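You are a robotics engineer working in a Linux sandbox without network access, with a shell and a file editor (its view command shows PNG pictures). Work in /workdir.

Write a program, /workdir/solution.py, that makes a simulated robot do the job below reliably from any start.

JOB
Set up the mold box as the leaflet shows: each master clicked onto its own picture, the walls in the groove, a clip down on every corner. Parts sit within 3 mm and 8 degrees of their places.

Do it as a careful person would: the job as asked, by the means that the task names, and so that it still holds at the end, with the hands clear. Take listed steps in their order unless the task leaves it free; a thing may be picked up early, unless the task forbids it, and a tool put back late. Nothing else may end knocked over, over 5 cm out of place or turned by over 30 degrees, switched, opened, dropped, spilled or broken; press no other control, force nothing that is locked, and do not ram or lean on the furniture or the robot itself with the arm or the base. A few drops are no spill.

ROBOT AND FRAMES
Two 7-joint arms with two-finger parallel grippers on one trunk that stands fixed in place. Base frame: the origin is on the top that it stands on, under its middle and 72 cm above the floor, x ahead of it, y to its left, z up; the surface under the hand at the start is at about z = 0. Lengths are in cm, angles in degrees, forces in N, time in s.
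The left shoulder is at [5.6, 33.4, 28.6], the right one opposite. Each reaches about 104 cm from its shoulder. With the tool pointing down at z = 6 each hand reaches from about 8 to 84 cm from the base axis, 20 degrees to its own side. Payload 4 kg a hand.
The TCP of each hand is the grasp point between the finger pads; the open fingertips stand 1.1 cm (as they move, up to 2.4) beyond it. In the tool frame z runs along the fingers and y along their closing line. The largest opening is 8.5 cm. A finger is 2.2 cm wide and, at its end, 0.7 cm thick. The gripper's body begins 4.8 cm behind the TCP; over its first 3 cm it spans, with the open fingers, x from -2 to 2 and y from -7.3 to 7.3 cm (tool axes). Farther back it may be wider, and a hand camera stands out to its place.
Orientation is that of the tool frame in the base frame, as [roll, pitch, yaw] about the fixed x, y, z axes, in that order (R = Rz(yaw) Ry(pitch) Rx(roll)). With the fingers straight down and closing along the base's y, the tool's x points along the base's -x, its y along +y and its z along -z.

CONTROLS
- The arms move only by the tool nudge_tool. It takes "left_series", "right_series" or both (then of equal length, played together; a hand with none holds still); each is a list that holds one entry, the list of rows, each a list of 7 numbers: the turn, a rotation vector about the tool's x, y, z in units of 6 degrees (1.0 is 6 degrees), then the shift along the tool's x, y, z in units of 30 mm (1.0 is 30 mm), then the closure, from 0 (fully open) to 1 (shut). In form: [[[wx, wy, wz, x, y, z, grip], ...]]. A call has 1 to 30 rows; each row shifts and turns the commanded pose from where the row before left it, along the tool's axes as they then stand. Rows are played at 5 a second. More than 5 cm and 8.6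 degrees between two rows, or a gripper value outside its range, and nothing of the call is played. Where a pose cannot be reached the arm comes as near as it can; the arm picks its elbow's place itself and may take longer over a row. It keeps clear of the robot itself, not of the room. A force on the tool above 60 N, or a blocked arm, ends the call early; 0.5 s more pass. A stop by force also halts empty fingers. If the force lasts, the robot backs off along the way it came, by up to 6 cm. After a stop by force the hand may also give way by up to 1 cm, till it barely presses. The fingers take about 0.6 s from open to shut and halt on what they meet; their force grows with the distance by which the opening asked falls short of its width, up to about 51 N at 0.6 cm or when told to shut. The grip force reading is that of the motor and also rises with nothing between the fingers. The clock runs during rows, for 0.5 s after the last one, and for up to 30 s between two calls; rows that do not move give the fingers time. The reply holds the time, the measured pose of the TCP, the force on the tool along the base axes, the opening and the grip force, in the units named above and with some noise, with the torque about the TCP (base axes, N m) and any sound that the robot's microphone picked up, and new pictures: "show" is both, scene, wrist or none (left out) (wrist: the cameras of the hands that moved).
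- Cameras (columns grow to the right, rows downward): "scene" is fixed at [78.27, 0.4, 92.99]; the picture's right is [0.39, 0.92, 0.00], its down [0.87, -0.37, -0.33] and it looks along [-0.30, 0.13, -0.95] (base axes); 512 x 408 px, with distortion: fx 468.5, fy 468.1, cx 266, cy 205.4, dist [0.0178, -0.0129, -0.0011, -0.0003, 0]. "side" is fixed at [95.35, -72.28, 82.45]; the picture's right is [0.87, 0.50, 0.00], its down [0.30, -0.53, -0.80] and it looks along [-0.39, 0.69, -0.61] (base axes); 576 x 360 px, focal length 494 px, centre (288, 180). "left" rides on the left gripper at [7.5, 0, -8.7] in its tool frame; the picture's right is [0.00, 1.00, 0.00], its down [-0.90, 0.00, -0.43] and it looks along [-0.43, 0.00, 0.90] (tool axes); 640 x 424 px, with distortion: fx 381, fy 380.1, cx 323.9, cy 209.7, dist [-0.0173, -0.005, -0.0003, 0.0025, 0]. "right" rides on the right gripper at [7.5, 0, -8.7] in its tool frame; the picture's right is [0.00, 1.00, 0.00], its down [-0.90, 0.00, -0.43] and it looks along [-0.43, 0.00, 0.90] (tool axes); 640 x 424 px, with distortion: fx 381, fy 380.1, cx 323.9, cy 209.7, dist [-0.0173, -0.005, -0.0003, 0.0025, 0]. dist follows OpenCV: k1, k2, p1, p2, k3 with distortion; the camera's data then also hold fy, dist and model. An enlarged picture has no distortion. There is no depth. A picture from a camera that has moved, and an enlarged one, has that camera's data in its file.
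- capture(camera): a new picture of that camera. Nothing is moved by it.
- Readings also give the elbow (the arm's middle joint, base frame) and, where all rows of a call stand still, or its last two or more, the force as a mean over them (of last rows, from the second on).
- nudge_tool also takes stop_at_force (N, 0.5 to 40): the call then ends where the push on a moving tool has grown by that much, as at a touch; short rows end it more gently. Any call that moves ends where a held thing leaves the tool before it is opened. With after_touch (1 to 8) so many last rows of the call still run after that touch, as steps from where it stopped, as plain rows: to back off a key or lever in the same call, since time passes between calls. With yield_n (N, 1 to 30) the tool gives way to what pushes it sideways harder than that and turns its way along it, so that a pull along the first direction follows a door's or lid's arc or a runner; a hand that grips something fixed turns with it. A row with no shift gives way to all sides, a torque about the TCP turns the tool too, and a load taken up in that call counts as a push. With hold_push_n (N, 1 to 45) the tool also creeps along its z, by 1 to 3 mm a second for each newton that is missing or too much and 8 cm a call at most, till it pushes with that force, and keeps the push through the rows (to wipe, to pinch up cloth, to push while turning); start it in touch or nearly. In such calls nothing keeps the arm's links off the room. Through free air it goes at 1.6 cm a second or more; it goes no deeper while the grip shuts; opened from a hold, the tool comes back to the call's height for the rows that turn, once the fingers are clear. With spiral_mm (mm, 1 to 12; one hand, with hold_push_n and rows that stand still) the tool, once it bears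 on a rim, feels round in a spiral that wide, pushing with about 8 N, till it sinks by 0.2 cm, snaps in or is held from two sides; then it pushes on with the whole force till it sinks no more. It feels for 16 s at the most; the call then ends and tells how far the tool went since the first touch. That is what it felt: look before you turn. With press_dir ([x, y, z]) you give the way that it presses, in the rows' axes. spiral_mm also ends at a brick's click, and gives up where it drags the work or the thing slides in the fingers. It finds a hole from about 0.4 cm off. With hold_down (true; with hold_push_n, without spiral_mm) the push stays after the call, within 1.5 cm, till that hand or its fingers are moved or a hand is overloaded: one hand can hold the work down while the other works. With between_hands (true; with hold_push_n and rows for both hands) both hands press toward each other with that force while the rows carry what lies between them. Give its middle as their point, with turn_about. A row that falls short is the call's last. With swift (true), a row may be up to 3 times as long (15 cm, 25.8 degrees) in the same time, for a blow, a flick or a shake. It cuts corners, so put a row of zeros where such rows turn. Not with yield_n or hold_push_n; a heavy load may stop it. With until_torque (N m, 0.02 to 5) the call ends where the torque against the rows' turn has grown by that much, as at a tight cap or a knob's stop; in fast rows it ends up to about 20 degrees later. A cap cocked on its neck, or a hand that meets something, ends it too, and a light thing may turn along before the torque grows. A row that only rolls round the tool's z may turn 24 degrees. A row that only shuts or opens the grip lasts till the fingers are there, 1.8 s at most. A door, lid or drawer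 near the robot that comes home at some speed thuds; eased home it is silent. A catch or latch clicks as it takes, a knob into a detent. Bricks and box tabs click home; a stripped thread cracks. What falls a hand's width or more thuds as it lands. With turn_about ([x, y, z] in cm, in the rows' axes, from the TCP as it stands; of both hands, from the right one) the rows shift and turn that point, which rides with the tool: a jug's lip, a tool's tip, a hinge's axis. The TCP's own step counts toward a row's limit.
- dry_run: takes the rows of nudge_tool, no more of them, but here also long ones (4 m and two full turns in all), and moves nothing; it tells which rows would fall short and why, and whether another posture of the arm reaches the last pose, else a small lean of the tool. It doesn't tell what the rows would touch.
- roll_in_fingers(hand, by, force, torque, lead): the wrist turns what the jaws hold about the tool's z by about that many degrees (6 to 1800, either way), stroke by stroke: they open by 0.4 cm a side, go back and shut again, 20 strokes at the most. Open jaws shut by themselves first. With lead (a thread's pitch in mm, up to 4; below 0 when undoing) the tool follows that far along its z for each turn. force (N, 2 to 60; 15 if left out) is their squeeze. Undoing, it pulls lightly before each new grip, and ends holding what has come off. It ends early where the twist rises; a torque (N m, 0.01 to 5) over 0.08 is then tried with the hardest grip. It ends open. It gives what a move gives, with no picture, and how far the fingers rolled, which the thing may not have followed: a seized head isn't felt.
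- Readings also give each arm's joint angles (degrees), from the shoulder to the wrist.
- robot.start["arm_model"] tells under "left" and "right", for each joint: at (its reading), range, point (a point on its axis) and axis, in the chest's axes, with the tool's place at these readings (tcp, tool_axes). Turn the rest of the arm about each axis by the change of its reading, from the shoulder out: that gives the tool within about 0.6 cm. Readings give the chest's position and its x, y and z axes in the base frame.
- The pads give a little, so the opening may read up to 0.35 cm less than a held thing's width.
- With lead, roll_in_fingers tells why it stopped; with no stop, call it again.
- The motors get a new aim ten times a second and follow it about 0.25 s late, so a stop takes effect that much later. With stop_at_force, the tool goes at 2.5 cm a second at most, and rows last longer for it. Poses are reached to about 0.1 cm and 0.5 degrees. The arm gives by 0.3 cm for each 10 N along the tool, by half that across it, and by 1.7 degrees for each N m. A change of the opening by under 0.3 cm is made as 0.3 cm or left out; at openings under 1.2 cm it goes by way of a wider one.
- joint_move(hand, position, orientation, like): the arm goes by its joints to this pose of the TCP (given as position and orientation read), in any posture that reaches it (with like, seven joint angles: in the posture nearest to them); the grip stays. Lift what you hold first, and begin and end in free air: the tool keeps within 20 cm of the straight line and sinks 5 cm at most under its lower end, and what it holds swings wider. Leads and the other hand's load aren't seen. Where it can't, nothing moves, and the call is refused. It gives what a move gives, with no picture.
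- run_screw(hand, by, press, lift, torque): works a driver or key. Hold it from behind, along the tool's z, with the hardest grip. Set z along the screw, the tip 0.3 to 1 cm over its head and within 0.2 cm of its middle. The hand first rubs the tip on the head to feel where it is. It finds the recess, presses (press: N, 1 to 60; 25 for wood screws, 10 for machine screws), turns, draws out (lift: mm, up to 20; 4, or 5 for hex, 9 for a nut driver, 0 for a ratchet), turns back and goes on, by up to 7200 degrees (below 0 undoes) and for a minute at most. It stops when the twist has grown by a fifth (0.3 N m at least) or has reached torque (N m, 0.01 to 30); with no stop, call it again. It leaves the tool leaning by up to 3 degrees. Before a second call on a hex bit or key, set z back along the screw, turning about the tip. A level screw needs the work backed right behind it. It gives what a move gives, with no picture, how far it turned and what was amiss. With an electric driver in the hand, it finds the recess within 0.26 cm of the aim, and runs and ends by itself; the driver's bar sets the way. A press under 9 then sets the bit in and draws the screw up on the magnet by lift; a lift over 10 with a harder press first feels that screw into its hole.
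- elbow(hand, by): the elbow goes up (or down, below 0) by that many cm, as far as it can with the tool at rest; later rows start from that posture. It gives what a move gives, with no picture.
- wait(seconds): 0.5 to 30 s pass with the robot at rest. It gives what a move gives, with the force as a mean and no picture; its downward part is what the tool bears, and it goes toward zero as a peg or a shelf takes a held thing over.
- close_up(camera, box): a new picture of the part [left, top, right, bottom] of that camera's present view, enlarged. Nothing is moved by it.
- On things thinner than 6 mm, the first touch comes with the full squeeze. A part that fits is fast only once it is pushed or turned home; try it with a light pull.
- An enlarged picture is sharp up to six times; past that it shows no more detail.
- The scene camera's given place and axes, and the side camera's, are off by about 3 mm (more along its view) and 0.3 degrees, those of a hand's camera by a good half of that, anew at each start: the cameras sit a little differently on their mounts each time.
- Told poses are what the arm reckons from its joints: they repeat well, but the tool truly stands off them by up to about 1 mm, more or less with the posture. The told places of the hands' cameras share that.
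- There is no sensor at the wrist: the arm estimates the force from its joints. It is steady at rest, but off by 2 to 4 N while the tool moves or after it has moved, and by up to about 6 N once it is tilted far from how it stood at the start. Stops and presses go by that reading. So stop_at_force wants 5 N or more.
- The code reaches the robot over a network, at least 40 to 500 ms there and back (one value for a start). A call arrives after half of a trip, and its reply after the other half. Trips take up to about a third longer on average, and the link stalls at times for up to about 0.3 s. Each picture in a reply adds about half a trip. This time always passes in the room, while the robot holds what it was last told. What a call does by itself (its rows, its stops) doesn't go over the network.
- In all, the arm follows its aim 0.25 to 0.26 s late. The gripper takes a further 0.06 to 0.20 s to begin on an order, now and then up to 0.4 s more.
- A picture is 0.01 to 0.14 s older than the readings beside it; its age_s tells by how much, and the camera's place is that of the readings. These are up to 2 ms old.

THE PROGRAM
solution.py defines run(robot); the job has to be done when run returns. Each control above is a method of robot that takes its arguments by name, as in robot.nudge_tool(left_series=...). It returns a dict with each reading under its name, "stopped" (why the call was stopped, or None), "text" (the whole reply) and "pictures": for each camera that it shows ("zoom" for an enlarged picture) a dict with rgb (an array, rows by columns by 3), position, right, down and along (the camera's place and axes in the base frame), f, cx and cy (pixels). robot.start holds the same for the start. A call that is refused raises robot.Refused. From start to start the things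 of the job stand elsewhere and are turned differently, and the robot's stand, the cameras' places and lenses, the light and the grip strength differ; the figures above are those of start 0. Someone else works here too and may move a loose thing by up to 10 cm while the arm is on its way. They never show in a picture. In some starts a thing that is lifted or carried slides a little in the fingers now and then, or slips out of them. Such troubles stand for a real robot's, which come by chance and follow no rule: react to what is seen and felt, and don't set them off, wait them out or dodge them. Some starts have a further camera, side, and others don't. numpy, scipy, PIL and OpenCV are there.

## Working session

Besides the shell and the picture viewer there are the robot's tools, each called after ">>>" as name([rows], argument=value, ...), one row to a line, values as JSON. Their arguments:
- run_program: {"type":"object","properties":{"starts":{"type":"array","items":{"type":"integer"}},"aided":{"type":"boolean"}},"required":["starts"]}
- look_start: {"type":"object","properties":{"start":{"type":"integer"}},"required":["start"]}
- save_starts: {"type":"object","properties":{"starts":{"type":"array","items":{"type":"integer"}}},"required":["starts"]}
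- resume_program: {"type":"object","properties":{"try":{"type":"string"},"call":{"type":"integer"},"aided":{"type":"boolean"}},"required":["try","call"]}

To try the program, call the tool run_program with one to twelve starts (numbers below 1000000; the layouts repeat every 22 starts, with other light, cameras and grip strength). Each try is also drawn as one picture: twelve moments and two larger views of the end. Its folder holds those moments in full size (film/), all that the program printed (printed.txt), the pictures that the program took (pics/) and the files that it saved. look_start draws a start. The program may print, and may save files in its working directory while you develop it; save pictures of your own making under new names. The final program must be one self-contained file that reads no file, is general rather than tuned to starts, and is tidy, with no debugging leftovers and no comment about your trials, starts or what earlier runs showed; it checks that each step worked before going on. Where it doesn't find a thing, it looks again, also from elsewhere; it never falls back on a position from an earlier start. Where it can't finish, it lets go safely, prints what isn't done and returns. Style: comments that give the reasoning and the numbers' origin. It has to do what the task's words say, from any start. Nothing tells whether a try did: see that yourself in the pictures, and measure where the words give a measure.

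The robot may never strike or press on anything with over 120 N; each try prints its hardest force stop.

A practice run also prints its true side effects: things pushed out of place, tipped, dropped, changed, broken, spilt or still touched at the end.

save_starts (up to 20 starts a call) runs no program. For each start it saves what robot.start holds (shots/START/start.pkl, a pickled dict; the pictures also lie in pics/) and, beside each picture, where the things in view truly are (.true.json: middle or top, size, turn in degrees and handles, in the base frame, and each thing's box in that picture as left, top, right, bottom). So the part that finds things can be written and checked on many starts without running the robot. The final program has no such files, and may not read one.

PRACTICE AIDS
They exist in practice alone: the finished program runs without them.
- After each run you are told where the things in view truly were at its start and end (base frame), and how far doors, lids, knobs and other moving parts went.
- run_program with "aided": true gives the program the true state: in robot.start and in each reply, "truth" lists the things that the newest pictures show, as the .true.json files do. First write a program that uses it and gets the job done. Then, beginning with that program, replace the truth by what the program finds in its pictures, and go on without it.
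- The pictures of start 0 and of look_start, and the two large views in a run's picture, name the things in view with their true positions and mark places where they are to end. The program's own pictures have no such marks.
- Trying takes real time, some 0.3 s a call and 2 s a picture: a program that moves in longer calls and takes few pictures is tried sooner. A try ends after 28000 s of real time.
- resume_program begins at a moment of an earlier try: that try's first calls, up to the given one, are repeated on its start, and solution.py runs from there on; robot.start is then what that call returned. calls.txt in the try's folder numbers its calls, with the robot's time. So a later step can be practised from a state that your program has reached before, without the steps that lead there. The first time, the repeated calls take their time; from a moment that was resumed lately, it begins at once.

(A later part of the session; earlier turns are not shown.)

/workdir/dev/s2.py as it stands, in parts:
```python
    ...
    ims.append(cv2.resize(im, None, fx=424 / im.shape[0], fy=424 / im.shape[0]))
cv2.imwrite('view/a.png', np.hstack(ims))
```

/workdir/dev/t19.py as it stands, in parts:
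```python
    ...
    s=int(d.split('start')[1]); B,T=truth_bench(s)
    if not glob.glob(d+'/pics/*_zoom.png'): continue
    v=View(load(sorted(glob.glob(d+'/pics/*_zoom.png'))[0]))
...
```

>>> run_program(starts=[5028,5029,5030,5031,5032,5033,5034,5035,5036,5037])

```text
start 5028: the program ran to its end; ended at 702 s after 443 calls; force stops 0; side effects: none; picture: runs/038_start5028/film.png
truly, at the start (base frame, cm): long wall middle [50.5, -19.0, 3.4], turned 90.0 degrees; long wall middle [43.5, -19.0, 3.4], turned 90.0 degrees; short wall middle [44.0, 15.5, 3.4], turned -180.0 degrees; short wall middle [44.0, 22.5, 3.4], turned -180.0 degrees; corner clip middle [53.9, 14.9, 1.8], turned -52.0 degrees; corner clip middle [55.7, 27.3, 1.8], turned -38.0 degrees; corner clip middle [38.5, 9.2, 1.8], turned 26.0 degrees; corner clip middle [44.2, 30.7, 1.5], turned 145.0 degrees; heart master middle [43.6, -28.6, 1.6], turned 103.0 degrees; star master middle [67.0, -9.6, 0.6], turned -46.0 degrees; drop master middle [64.8, -24.8, 1.6], turned -141.0 degrees; mold base plate middle [50.0, 0.0, 2.0], turned 90.0 degrees; mold kit board middle [49.0, 0.0, 1.2], turned 90.0 degrees; mold box leaflet middle [18.7, 3.8, 13.3], turned 86.0 degrees
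truly, at the end (base frame, cm): long wall middle [55.1, 0.5, 4.0], turned 91.0 degrees; long wall middle [46.6, 0.4, 4.0], turned 91.0 degrees; short wall middle [50.9, -5.5, 4.0], turned -179.0 degrees; short wall middle [50.7, 6.5, 4.0], turned -179.0 degrees; corner clip middle [46.4, 6.4, 6.2], turned 1.0 degrees; corner clip middle [46.6, -5.5, 6.2], turned 1.0 degrees; corner clip middle [55.1, -5.4, 6.2], turned 1.0 degrees; corner clip middle [55.0, 6.5, 6.2], turned 0.0 degrees; heart master middle [50.9, -3.2, 3.0], turned 91.0 degrees; star master middle [50.6, 0.5, 3.0], turned 91.0 degrees; drop master middle [50.7, 4.2, 3.0], turned 91.0 degrees
Setback: the clip isn't where it was

start 5029: the program ran to its end; ended at 692 s after 441 calls; force stops 0; side effects: none; picture: runs/038_start5029/film.png
truly, at the start (base frame, cm): long wall middle [50.5, -9.0, 3.4], turned 90.0 degrees; long wall middle [43.5, -9.0, 3.4], turned 90.0 degrees; short wall middle [44.0, 25.5, 3.4], turned 180.0 degrees; short wall middle [44.0, 32.5, 3.4], turned 180.0 degrees; corner clip middle [66.5, -1.3, 0.8], turned 178.0 degrees; corner clip middle [60.9, 37.5, 1.8], turned 15.0 degrees; corner clip middle [33.9, 26.8, 1.8], turned 52.0 degrees; corner clip middle [38.2, 42.0, 1.3], turned 76.0 degrees; heart master middle [36.4, 6.3, 1.6], turned 134.0 degrees; star master middle [39.3, 0.7, 1.6], turned 38.0 degrees; drop master middle [47.2, -11.0, 1.6], turned 9.0 degrees; mold base plate middle [50.0, 10.0, 2.0], turned 90.0 degrees; mold kit board middle [49.0, 10.0, 1.2], turned 90.0 degrees; mold box leaflet middle [18.7, 0.9, 13.3], turned 93.0 degrees
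truly, at the end (base frame, cm): long wall middle [46.1, 9.9, 4.0], turned 91.0 degrees; long wall middle [54.6, 10.1, 4.0], turned 91.0 degrees; short wall middle [50.5, 4.0, 4.0], turned -179.0 degrees; short wall middle [50.2, 16.0, 4.0], turned -179.0 degrees; corner clip middle [54.7, 4.1, 6.2], turned -180.0 degrees; corner clip middle [45.9, 16.0, 6.2], turned 2.0 degrees; corner clip middle [46.2, 3.9, 6.2], turned 91.0 degrees; corner clip middle [54.5, 16.2, 6.2], turned -179.0 degrees; heart master middle [50.5, 6.3, 3.0], turned 91.0 degrees; star master middle [50.2, 10.0, 3.0], turned 92.0 degrees; drop master middle [50.2, 13.7, 3.0], turned 91.0 degrees

start 5030: the program ran to its end; ended at 842 s after 486 calls; force stops 0; side effects: none; picture: runs/038_start5030/film.png
truly, at the start (base frame, cm): long wall middle [29.3, -13.8, 3.4], turned 45.0 degrees; long wall middle [24.4, -8.8, 3.4], turned 45.0 degrees; short wall middle [49.1, 15.2, 3.4], turned 135.0 degrees; short wall middle [54.1, 20.2, 3.4], turned 135.0 degrees; corner clip middle [48.0, 25.7, 1.8], turned 49.0 degrees; corner clip middle [68.9, 15.8, 1.8], turned -90.0 degrees; corner clip middle [40.5, -14.6, 1.8], turned 26.0 degrees; corner clip middle [54.9, -11.4, 1.3], turned -157.0 degrees; heart master middle [37.6, -20.8, 1.6], turned 151.0 degrees; star master middle [68.1, 5.0, 1.6], turned 53.0 degrees; drop master middle [45.1, 12.2, 1.6], turned -116.0 degrees; mold box leaflet middle [26.9, 29.0, 13.3], turned 50.0 degrees; mold base plate middle [42.4, 0.0, 2.0], turned 45.0 degrees; mold kit board middle [41.7, 0.7, 1.2], turned 45.0 degrees
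truly, at the end (base frame, cm): long wall middle [45.8, -3.1, 4.0], turned 47.0 degrees; long wall middle [39.7, 2.7, 4.0], turned 47.0 degrees; short wall middle [38.6, -4.6, 4.0], turned 136.0 degrees; short wall middle [46.9, 4.1, 4.0], turned 136.0 degrees; corner clip middle [43.8, 7.1, 6.2], turned -134.0 degrees; corner clip middle [41.6, -7.6, 6.2], turned -134.0 degrees; corner clip middle [35.5, -1.6, 6.2], turned 136.0 degrees; corner clip middle [49.9, 1.2, 6.2], turned 47.0 degrees; heart master middle [40.3, -2.9, 3.0], turned 46.0 degrees; star master middle [42.6, -0.1, 3.0], turned 46.0 degrees; drop master middle [45.3, 2.5, 3.0], turned 46.0 degrees; mold box leaflet middle [26.9, 29.0, 13.3], turned 50.0 degrees
Setback: the drop has moved
Setback: the drop has turned in the fingers

start 5031: the program ran to its end; ended at 1032 s after 589 calls; force stops 0; side effects: none; picture: runs/038_start5031/film.png
truly, at the start (base frame, cm): long wall middle [50.5, -19.0, 3.4], turned 90.0 degrees; long wall middle [43.5, -19.0, 3.4], turned 90.0 degrees; short wall middle [44.0, 15.5, 3.4], turned 180.0 degrees; short wall middle [44.0, 22.5, 3.4], turned 180.0 degrees; corner clip middle [40.1, 9.4, 1.8], turned -64.0 degrees; corner clip middle [42.7, 29.6, 1.8], turned 38.0 degrees; corner clip middle [38.6, -2.2, 1.8], turned 120.0 degrees; corner clip middle [67.0, 3.5, 0.8], turned 49.0 degrees; heart master middle [65.7, -28.1, 1.2], turned -91.0 degrees; star master middle [54.0, -16.3, 1.6], turned 62.0 degrees; drop master middle [39.8, -26.1, 1.6], turned 47.0 degrees; mold base plate middle [50.0, 0.0, 2.0], turned 90.0 degrees; mold kit board middle [49.0, 0.0, 1.2], turned 90.0 degrees; mold box leaflet middle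 [17.1, 4.8, 13.3], turned 92.0 degrees
truly, at the end (base frame, cm): long wall middle [54.0, -0.3, 4.0], turned 91.0 degrees; long wall middle [45.5, -0.5, 4.0], turned 91.0 degrees; short wall middle [49.8, -6.4, 4.0], turned 1.0 degrees; short wall middle [49.6, 5.6, 4.0], turned -179.0 degrees; corner clip middle [45.5, -6.4, 6.2], turned 1.0 degrees; corner clip middle [54.1, -6.3, 6.2], turned 91.0 degrees; corner clip middle [45.4, 5.6, 6.2], turned 91.0 degrees; corner clip middle [53.9, 5.8, 6.2], turned 1.0 degrees; heart master middle [49.9, -4.1, 3.0], turned 91.0 degrees; star master middle [49.6, -0.4, 3.0], turned 91.0 degrees; drop master middle [49.6, 3.3, 3.0], turned 91.0 degrees
Setback: the clip slipped out of the fingers
Setback: the clip slipped out of the fingers

start 5032: the program ran to its end; ended at 963 s after 493 calls; force stops 0; side effects: none; picture: runs/038_start5032/film.png
truly, at the start (base frame, cm): long wall middle [50.5, -9.0, 3.4], turned 90.0 degrees; long wall middle [43.5, -9.0, 3.4], turned 90.0 degrees; short wall middle [44.0, 25.5, 3.4], turned 180.0 degrees; short wall middle [44.0, 32.5, 3.4], turned 180.0 degrees; corner clip middle [45.1, 21.8, 1.8], turned 38.0 degrees; corner clip middle [61.7, 33.3, 1.8], turned 96.0 degrees; corner clip middle [67.0, 22.2, 0.8], turned -151.0 degrees; corner clip middle [48.7, 28.9, 1.8], turned -37.0 degrees; heart master middle [36.0, -10.3, 1.6], turned -146.0 degrees; star master middle [57.4, 22.2, 1.6], turned 89.0 degrees; drop master middle [63.3, -3.4, 1.6], turned -34.0 degrees; mold box leaflet middle [20.9, 1.3, 13.3], turned 91.0 degrees; mold base plate middle [50.0, 10.0, 2.0], turned 90.0 degrees; mold kit board middle [49.0, 10.0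, 1.2], turned 90.0 degrees
truly, at the end (base frame, cm): long wall middle [46.3, 10.5, 4.0], turned 92.0 degrees; long wall middle [54.8, 10.6, 4.0], turned 91.0 degrees; short wall middle [50.6, 4.5, 4.0], turned -179.0 degrees; short wall middle [50.3, 16.5, 4.0], turned -179.0 degrees; corner clip middle [54.6, 16.6, 6.2], turned 91.0 degrees; corner clip middle [46.1, 16.5, 6.2], turned -179.0 degrees; corner clip middle [54.9, 4.6, 6.2], turned -89.0 degrees; corner clip middle [46.4, 4.4, 6.2], turned -89.0 degrees; heart master middle [50.7, 6.9, 3.0], turned 91.0 degrees; star master middle [50.4, 10.6, 3.0], turned 92.0 degrees; drop master middle [50.4, 14.3, 3.0], turned 91.0 degrees
Setback: the clip slipped out of the fingers

start 5033: the program ran to its end; ended at 808 s after 466 calls; force stops 0; side effects: none; picture: runs/038_start5033/film.png
truly, at the start (base frame, cm): long wall middle [29.3, -13.8, 3.4], turned 45.0 degrees; long wall middle [24.4, -8.8, 3.4], turned 45.0 degrees; short wall middle [49.1, 15.2, 3.4], turned 135.0 degrees; short wall middle [54.1, 20.2, 3.4], turned 135.0 degrees; corner clip middle [51.8, 6.4, 1.8], turned 171.0 degrees; corner clip middle [57.5, -8.5, 1.4], turned -43.0 degrees; corner clip middle [54.2, -11.4, 1.3], turned -145.0 degrees; corner clip middle [40.4, 11.9, 1.8], turned -146.0 degrees; heart master middle [20.0, -8.0, 1.6], turned -158.0 degrees; star master middle [42.9, -23.3, 0.6], turned -163.0 degrees; drop master middle [27.3, 3.2, 1.6], turned -151.0 degrees; mold box leaflet middle [24.7, 27.4, 13.3], turned 46.0 degrees; mold base plate middle [42.4, 0.0, 2.0], turned 45.0 degrees; mold kit board middle [41.7, 0.7, 1.2], turned 45.0 degrees
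truly, at the end (base frame, cm): long wall middle [39.1, 3.2, 4.0], turned 47.0 degrees; long wall middle [45.3, -2.6, 4.0], turned 47.0 degrees; short wall middle [38.1, -4.1, 4.0], turned 137.0 degrees; short wall middle [46.4, 4.7, 4.0], turned 137.0 degrees; corner clip middle [43.2, 7.7, 6.2], turned -43.0 degrees; corner clip middle [49.5, 1.8, 6.2], turned -43.0 degrees; corner clip middle [41.1, -7.0, 6.2], turned -134.0 degrees; corner clip middle [35.0, -1.1, 6.2], turned 137.0 degrees; heart master middle [39.7, -2.4, 3.0], turned 47.0 degrees; star master middle [42.1, 0.4, 3.0], turned 47.0 degrees; drop master middle [44.7, 3.1, 3.0], turned 47.0 degrees; mold box leaflet middle [24.7, 27.4, 13.3], turned 46.0 degrees

start 5034: the program ran to its end; ended at 792 s after 442 calls; force stops 0; side effects: none; picture: runs/038_start5034/film.png
truly, at the start (base frame, cm): long wall middle [29.3, -13.8, 3.4], turned 45.0 degrees; long wall middle [24.4, -8.8, 3.4], turned 45.0 degrees; short wall middle [49.1, 15.2, 3.4], turned 135.0 degrees; short wall middle [54.1, 20.2, 3.4], turned 135.0 degrees; corner clip middle [60.3, -5.7, 0.8], turned -34.0 degrees; corner clip middle [54.6, 5.1, 1.8], turned -56.0 degrees; corner clip middle [59.4, 27.3, 1.3], turned -111.0 degrees; corner clip middle [49.1, 26.1, 1.8], turned 121.0 degrees; heart master middle [51.8, -9.5, 1.6], turned -68.0 degrees; star master middle [45.8, -17.5, 1.6], turned 2.0 degrees; drop master middle [34.5, 5.1, 1.6], turned 135.0 degrees; mold box leaflet middle [25.4, 25.9, 13.3], turned 43.0 degrees; mold base plate middle [42.4, 0.0, 2.0], turned 45.0 degrees; mold kit board middle [41.7, 0.7, 1.2], turned 45.0 degrees
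truly, at the end (base frame, cm): long wall middle [39.3, 2.9, 4.0], turned 45.0 degrees; long wall middle [45.2, -3.2, 4.0], turned 45.0 degrees; short wall middle [38.0, -4.4, 4.0], turned 135.0 degrees; short wall middle [46.5, 4.1, 4.0], turned 135.0 degrees; corner clip middle [40.9, -7.4, 6.2], turned 45.0 degrees; corner clip middle [34.9, -1.4, 6.2], turned -135.0 degrees; corner clip middle [49.5, 1.1, 6.2], turned -135.0 degrees; corner clip middle [43.5, 7.1, 6.2], turned -135.0 degrees; heart master middle [39.7, -2.8, 3.0], turned 45.0 degrees; star master middle [42.1, -0.1, 3.0], turned 45.0 degrees; drop master middle [44.8, 2.5, 3.0], turned 45.0 degrees; mold box leaflet middle [25.4, 25.9, 13.3], turned 43.0 degrees

start 5035: the program ran to its end; ended at 726 s after 483 calls; force stops 0; side effects: none; picture: runs/038_start5035/film.png
truly, at the start (base frame, cm): long wall middle [50.5, -19.0, 3.4], turned 90.0 degrees; long wall middle [43.5, -19.0, 3.4], turned 90.0 degrees; short wall middle [44.0, 15.5, 3.4], turned -180.0 degrees; short wall middle [44.0, 22.5, 3.4], turned -180.0 degrees; corner clip middle [34.4, -6.5, 1.8], turned -3.0 degrees; corner clip middle [66.8, 11.7, 1.3], turned 100.0 degrees; corner clip middle [60.3, 31.1, 1.3], turned 32.0 degrees; corner clip middle [54.6, 17.4, 1.8], turned -75.0 degrees; heart master middle [63.9, -13.8, 1.6], turned -131.0 degrees; star master middle [63.9, -25.2, 1.6], turned 123.0 degrees; drop master middle [39.0, -19.1, 1.6], turned 49.0 degrees; mold box leaflet middle [20.9, -7.2, 13.3], turned 88.0 degrees; mold base plate middle [50.0, 0.0, 2.0], turned 90.0 degrees; mold kit board middle [49.0, 0.0, 1.2], turned 90.0 degrees
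truly, at the end (base frame, cm): long wall middle [54.3, 0.0, 4.0], turned 91.0 degrees; long wall middle [45.8, -0.1, 4.0], turned 91.0 degrees; short wall middle [50.0, -6.1, 4.0], turned -179.0 degrees; short wall middle [49.9, 5.9, 4.0], turned -179.0 degrees; corner clip middle [45.8, -6.2, 6.2], turned 0.0 degrees; corner clip middle [54.2, 6.0, 6.2], turned 0.0 degrees; corner clip middle [54.4, -6.1, 6.2], turned -179.0 degrees; corner clip middle [45.7, 5.9, 6.2], turned -90.0 degrees; heart master middle [50.2, -3.8, 3.0], turned 91.0 degrees; star master middle [49.9, -0.1, 3.0], turned 91.0 degrees; drop master middle [49.9, 3.6, 3.0], turned 91.0 degrees

start 5036: the program ran to its end; ended at 785 s after 497 calls; force stops 0; side effects: none; picture: runs/038_start5036/film.png
truly, at the start (base frame, cm): long wall middle [50.5, -19.0, 3.4], turned 90.0 degrees; long wall middle [43.5, -19.0, 3.4], turned 90.0 degrees; short wall middle [44.0, 15.5, 3.4], turned -180.0 degrees; short wall middle [44.0, 22.5, 3.4], turned -180.0 degrees; corner clip middle [48.4, 11.5, 1.8], turned 39.0 degrees; corner clip middle [41.2, 7.2, 1.8], turned -109.0 degrees; corner clip middle [57.0, 28.6, 1.8], turned -108.0 degrees; corner clip middle [66.7, 19.9, 1.3], turned -124.0 degrees; heart master middle [55.2, 11.5, 1.6], turned -59.0 degrees; star master middle [66.9, -6.4, 0.6], turned 123.0 degrees; drop master middle [39.8, 1.0, 1.6], turned 113.0 degrees; mold base plate middle [50.0, 0.0, 2.0], turned 90.0 degrees; mold kit board middle [49.0, 0.0, 1.2], turned 90.0 degrees; mold box leaflet middle [18.5, 2.0, 13.3], turned 96.0 degrees
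truly, at the end (base frame, cm): long wall middle [54.2, 0.0, 4.0], turned 90.0 degrees; long wall middle [45.7, 0.0, 4.0], turned 90.0 degrees; short wall middle [49.9, -6.0, 4.0], turned 180.0 degrees; short wall middle [49.9, 6.0, 4.0], turned 180.0 degrees; corner clip middle [54.2, -6.1, 6.2], turned 89.0 degrees; corner clip middle [45.6, -6.0, 6.2], turned 89.0 degrees; corner clip middle [45.7, 6.0, 6.2], turned -90.0 degrees; corner clip middle [54.2, 5.9, 6.2], turned 180.0 degrees; heart master middle [50.0, -3.7, 3.0], turned 90.0 degrees; star master middle [49.8, 0.0, 3.0], turned 90.0 degrees; drop master middle [49.9, 3.7, 3.0], turned 90.0 degrees
Setback: the star has moved

start 5037: the program ran to its end; ended at 1161 s after 768 calls; force stops 0; side effects: none; picture: runs/038_start5037/film.png
truly, at the start (base frame, cm): long wall middle [50.5, -9.0, 3.4], turned 90.0 degrees; long wall middle [43.5, -9.0, 3.4], turned 90.0 degrees; short wall middle [44.0, 25.5, 3.4], turned 180.0 degrees; short wall middle [44.0, 32.5, 3.4], turned 180.0 degrees; corner clip middle [56.6, 28.9, 1.8], turned 162.0 degrees; corner clip middle [36.3, 36.5, 1.8], turned -85.0 degrees; corner clip middle [57.7, 41.7, 1.3], turned 43.0 degrees; corner clip middle [64.6, 31.8, 1.8], turned -83.0 degrees; heart master middle [36.2, -11.4, 1.6], turned -162.0 degrees; star master middle [37.7, 12.6, 1.6], turned 44.0 degrees; drop master middle [61.3, -17.7, 1.6], turned 178.0 degrees; mold base plate middle [50.0, 10.0, 2.0], turned 90.0 degrees; mold kit board middle [49.0, 10.0, 1.2], turned 90.0 degrees; mold box leaflet middle [18.2, 2.6, 13.3], turned 96.0 degrees
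truly, at the end (base frame, cm): long wall middle [46.4, 9.6, 4.0], turned 90.0 degrees; long wall middle [54.9, 9.6, 4.0], turned 90.0 degrees; short wall middle [50.6, 3.6, 4.0], turned -180.0 degrees; short wall middle [50.6, 15.6, 4.0], turned -180.0 degrees; corner clip middle [46.4, 15.6, 6.2], turned 0.0 degrees; corner clip middle [54.9, 3.6, 6.2], turned -90.0 degrees; corner clip middle [54.9, 15.6, 6.2], turned 179.0 degrees; corner clip middle [46.3, 3.7, 6.2], turned -180.0 degrees; heart master middle [50.7, 5.9, 3.0], turned 90.0 degrees; star master middle [50.5, 9.6, 3.0], turned 90.0 degrees; drop master middle [50.6, 13.3, 3.0], turned 90.0 degrees
Setback: the star slipped out of the fingers
Setback: the heart has moved
Setback: the short wall slipped out of the fingers
Setback: no short wall can be taken
Setback: no short wall can be taken
Setback: no short wall can be taken
Setback: no short wall can be taken
Setback: the short wall isn't where it was
Setback: the short wall had to be slid into the open
Setback: the clip slipped out of the fingers
```

```bash
cd /workdir && cat > /tmp/end038.txt <<'EOF'
5028 55.1 0.5 4.0 91 46.6 0.4 4.0 91 50.9 -5.5 4.0 -179 50.7 6.5 4.0 -179 46.4 6.4 6.2 1 46.6 -5.5 6.2 1 55.1 -5.4 6.2 1 55.0 6.5 6.2 0 50.9 -3.2 3.0 91 50.6 0.5 3.0 91 50.7 4.2 3.0 91
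5029 46.1 9.9 4.0 91 54.6 10.1 4.0 91 50.5 4.0 4.0 -179 50.2 16.0 4.0 -179 54.7 4.1 6.2 -180 45.9 16.0 6.2 2 46.2 3.9 6.2 91 54.5 16.2 6.2 -179 50.5 6.3 3.0 91 50.2 10.0 3.0 92 50.2 13.7 3.0 91
5030 45.8 -3.1 4.0 47 39.7 2.7 4.0 47 38.6 -4.6 4.0 136 46.9 4.1 4.0 136 43.8 7.1 6.2 -134 41.6 -7.6 6.2 -134 35.5 -1.6 6.2 136 49.9 1.2 6.2 47 40.3 -2.9 3.0 46 42.6 -0.1 3.0 46 45.3 2.5 3.0 46
5031 54.0 -0.3 4.0 91 45.5 -0.5 4.0 91 49.8 -6.4 4.0 1 49.6 5.6 4.0 -179 45.5 -6.4 6.2 1 54.1 -6.3 6.2 91 45.4 5.6 6.2 91 53.9 5.8 6.2 1 49.9 -4.1 3.0 91 49.6 -0.4 3.0 91 49.6 3.3 3.0 91
5032 46.3 10.5 4.0 92 54.8 10.6 4.0 91 50.6 4.5 4.0 -179 50.3 16.5 4.0 -179 54.6 16.6 6.2 91 46.1 16.5 6.2 -179 54.9 4.6 6.2 -89 46.4 4.4 6.2 -89 50.7 6.9 3.0 91 50.4 10.6 3.0 92 50.4 14.3 3.0 91
5033 39.1 3.2 4.0 47 45.3 -2.6 4.0 47 38.1 -4.1 4.0 137 46.4 4.7 4.0 137 43.2 7.7 6.2 -43 49.5 1.8 6.2 -43 41.1 -7.0 6.2 -134 35.0 -1.1 6.2 137 39.7 -2.4 3.0 47 42.1 0.4 3.0 47 44.7 3.1 3.0 47
5034 39.3 2.9 4.0 45 45.2 -3.2 4.0 45 38.0 -4.4 4.0 135 46.5 4.1 4.0 135 40.9 -7.4 6.2 45 34.9 -1.4 6.2 -135 49.5 1.1 6.2 -135 43.5 7.1 6.2 -135 39.7 -2.8 3.0 45 42.1 -0.1 3.0 45 44.8 2.5 3.0 45
5035 54.3 0.0 4.0 91 45.8 -0.1 4.0 91 50.0 -6.1 4.0 -179 49.9 5.9 4.0 -179 45.8 -6.2 6.2 0 54.2 6.0 6.2 0 54.4 -6.1 6.2 -179 45.7 5.9 6.2 -90 50.2 -3.8 3.0 91 49.9 -0.1 3.0 91 49.9 3.6 3.0 91
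5036 54.2 0.0 4.0 90 45.7 0.0 4.0 90 49.9 -6.0 4.0 180 49.9 6.0 4.0 180 54.2 -6.1 6.2 89 45.6 -6.0 6.2 89 45.7 6.0 6.2 -90 54.2 5.9 6.2 180 50.0 -3.7 3.0 90 49.8 0.0 3.0 90 49.9 3.7 3.0 90
5037 46.4 9.6 4.0 90 54.9 9.6 4.0 90 50.6 3.6 4.0 -180 50.6 15.6 4.0 -180 46.4 15.6 6.2 0 54.9 3.6 6.2 -90 54.9 15.6 6.2 179 46.3 3.7 6.2 -180 50.7 5.9 3.0 90 50.5 9.6 3.0 90 50.6 13.3 3.0 90
EOF
PYTHONDONTWRITEBYTECODE=1 python dev/score.py /tmp/end038.txt; md5sum solution.py runs/038_start5037/solution.py runs/037_start5016/solution.py
echo drops $(cat runs/03[78]_*/printed.txt | grep -c "slipped out") in $(grep -l "slipped out" runs/03[78]_*/printed.txt | wc -l) tries; echo turned $(cat runs/03[78]_*/printed.txt | grep -c "turned in") in $(grep -l "turned in" runs/03[78]_*/printed.txt | wc -l); echo moved $(grep -lE "has moved|isn't where" runs/03[78]_*/printed.txt | wc -l); echo notdone $(cat runs/03[78]_*/printed.txt | grep -c "Not done"); echo side $(ls runs/03[78]_*/pics/000_side.png | wc -l)
python - <<'EOF'
import glob, cv2, numpy as np
ims = []
for d in sorted(glob.glob('runs/03[78]_start*')):
    f = sorted(glob.glob(d + '/pics/*_zoom.png'), key=lambda p: int(p.split('/')[-1].split('_')[0]))
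    # the last picture of the whole plate, taken by the closing check
    im = cv2.imread(f[-9]); s = 260 / max(im.shape[:2]); im = cv2.resize(im, None, fx=s, fy=s, interpolation=cv2.INTER_AREA)
    t = np.zeros((260, 260, 3), np.uint8); t[:im.shape[0], :im.shape[1]] = im[:260, :260]
    cv2.putText(t, d[-4:], (4, 16), 0, 0.55, (0, 255, 255), 2); ims.append(t)
ims += [np.zeros_like(ims[0])] * 2
cv2.imwrite('view/a.png', np.vstack([np.hstack(ims[i:i + 6]) for i in range(0, 24, 6)]))
EOF
```

```text
5028 worst offset 0.8 mm, height 0.5 mm, turn 0.7 deg
5029 worst offset 1.0 mm, height 0.5 mm, turn 1.3 deg
5030 worst offset 1.3 mm, height 0.5 mm, turn 0.7 deg
5031 worst offset 1.1 mm, height 0.5 mm, turn 0.1 deg
5032 worst offset 0.9 mm, height 0.5 mm, turn 0.8 deg
5033 worst offset 1.0 mm, height 0.5 mm, turn 0.6 deg
5034 worst offset 0.8 mm, height 0.5 mm, turn 0.2 deg
5035 worst offset 0.9 mm, height 0.5 mm, turn 0.7 deg
5036 worst offset 0.8 mm, height 0.5 mm, turn 0.7 deg
5037 worst offset 1.0 mm, height 0.5 mm, turn 0.8 deg
c2fae3630c550921bb22f39eac21085c  solution.py
c2fae3630c550921bb22f39eac21085c  runs/038_start5037/solution.py
c2fae3630c550921bb22f39eac21085c  runs/037_start5016/solution.py
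drops 14 in 8 tries
turned 5 in 3
moved 11
notdone 0
side 22
```

View /workdir/view/a.png

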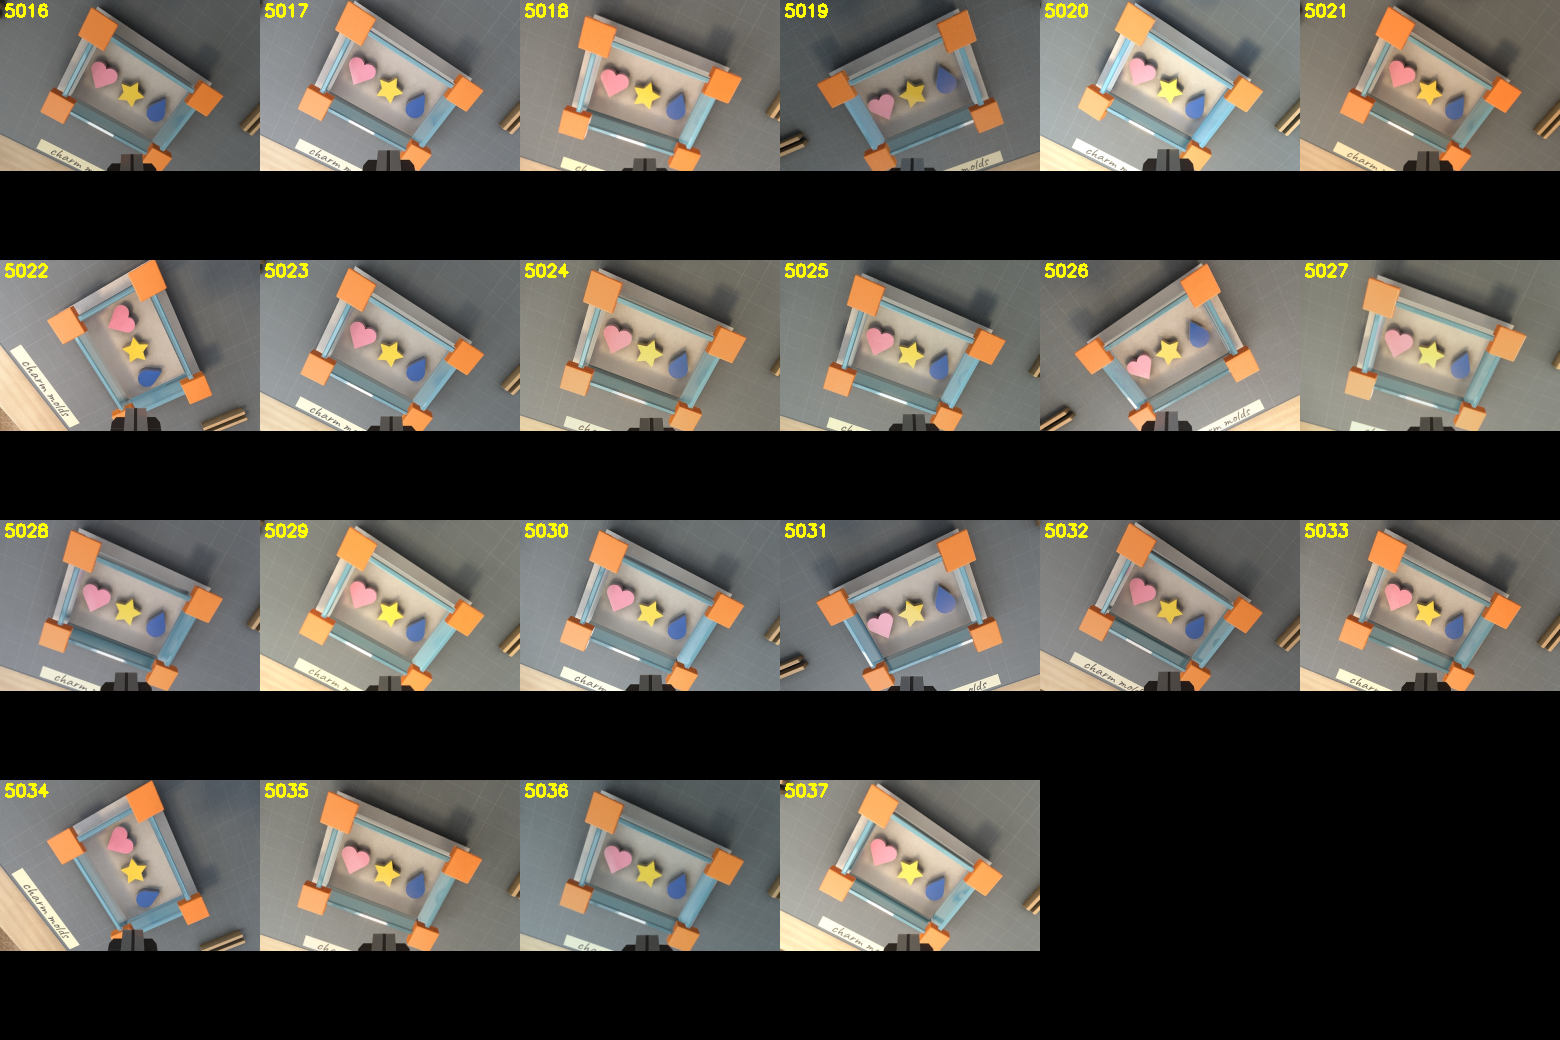

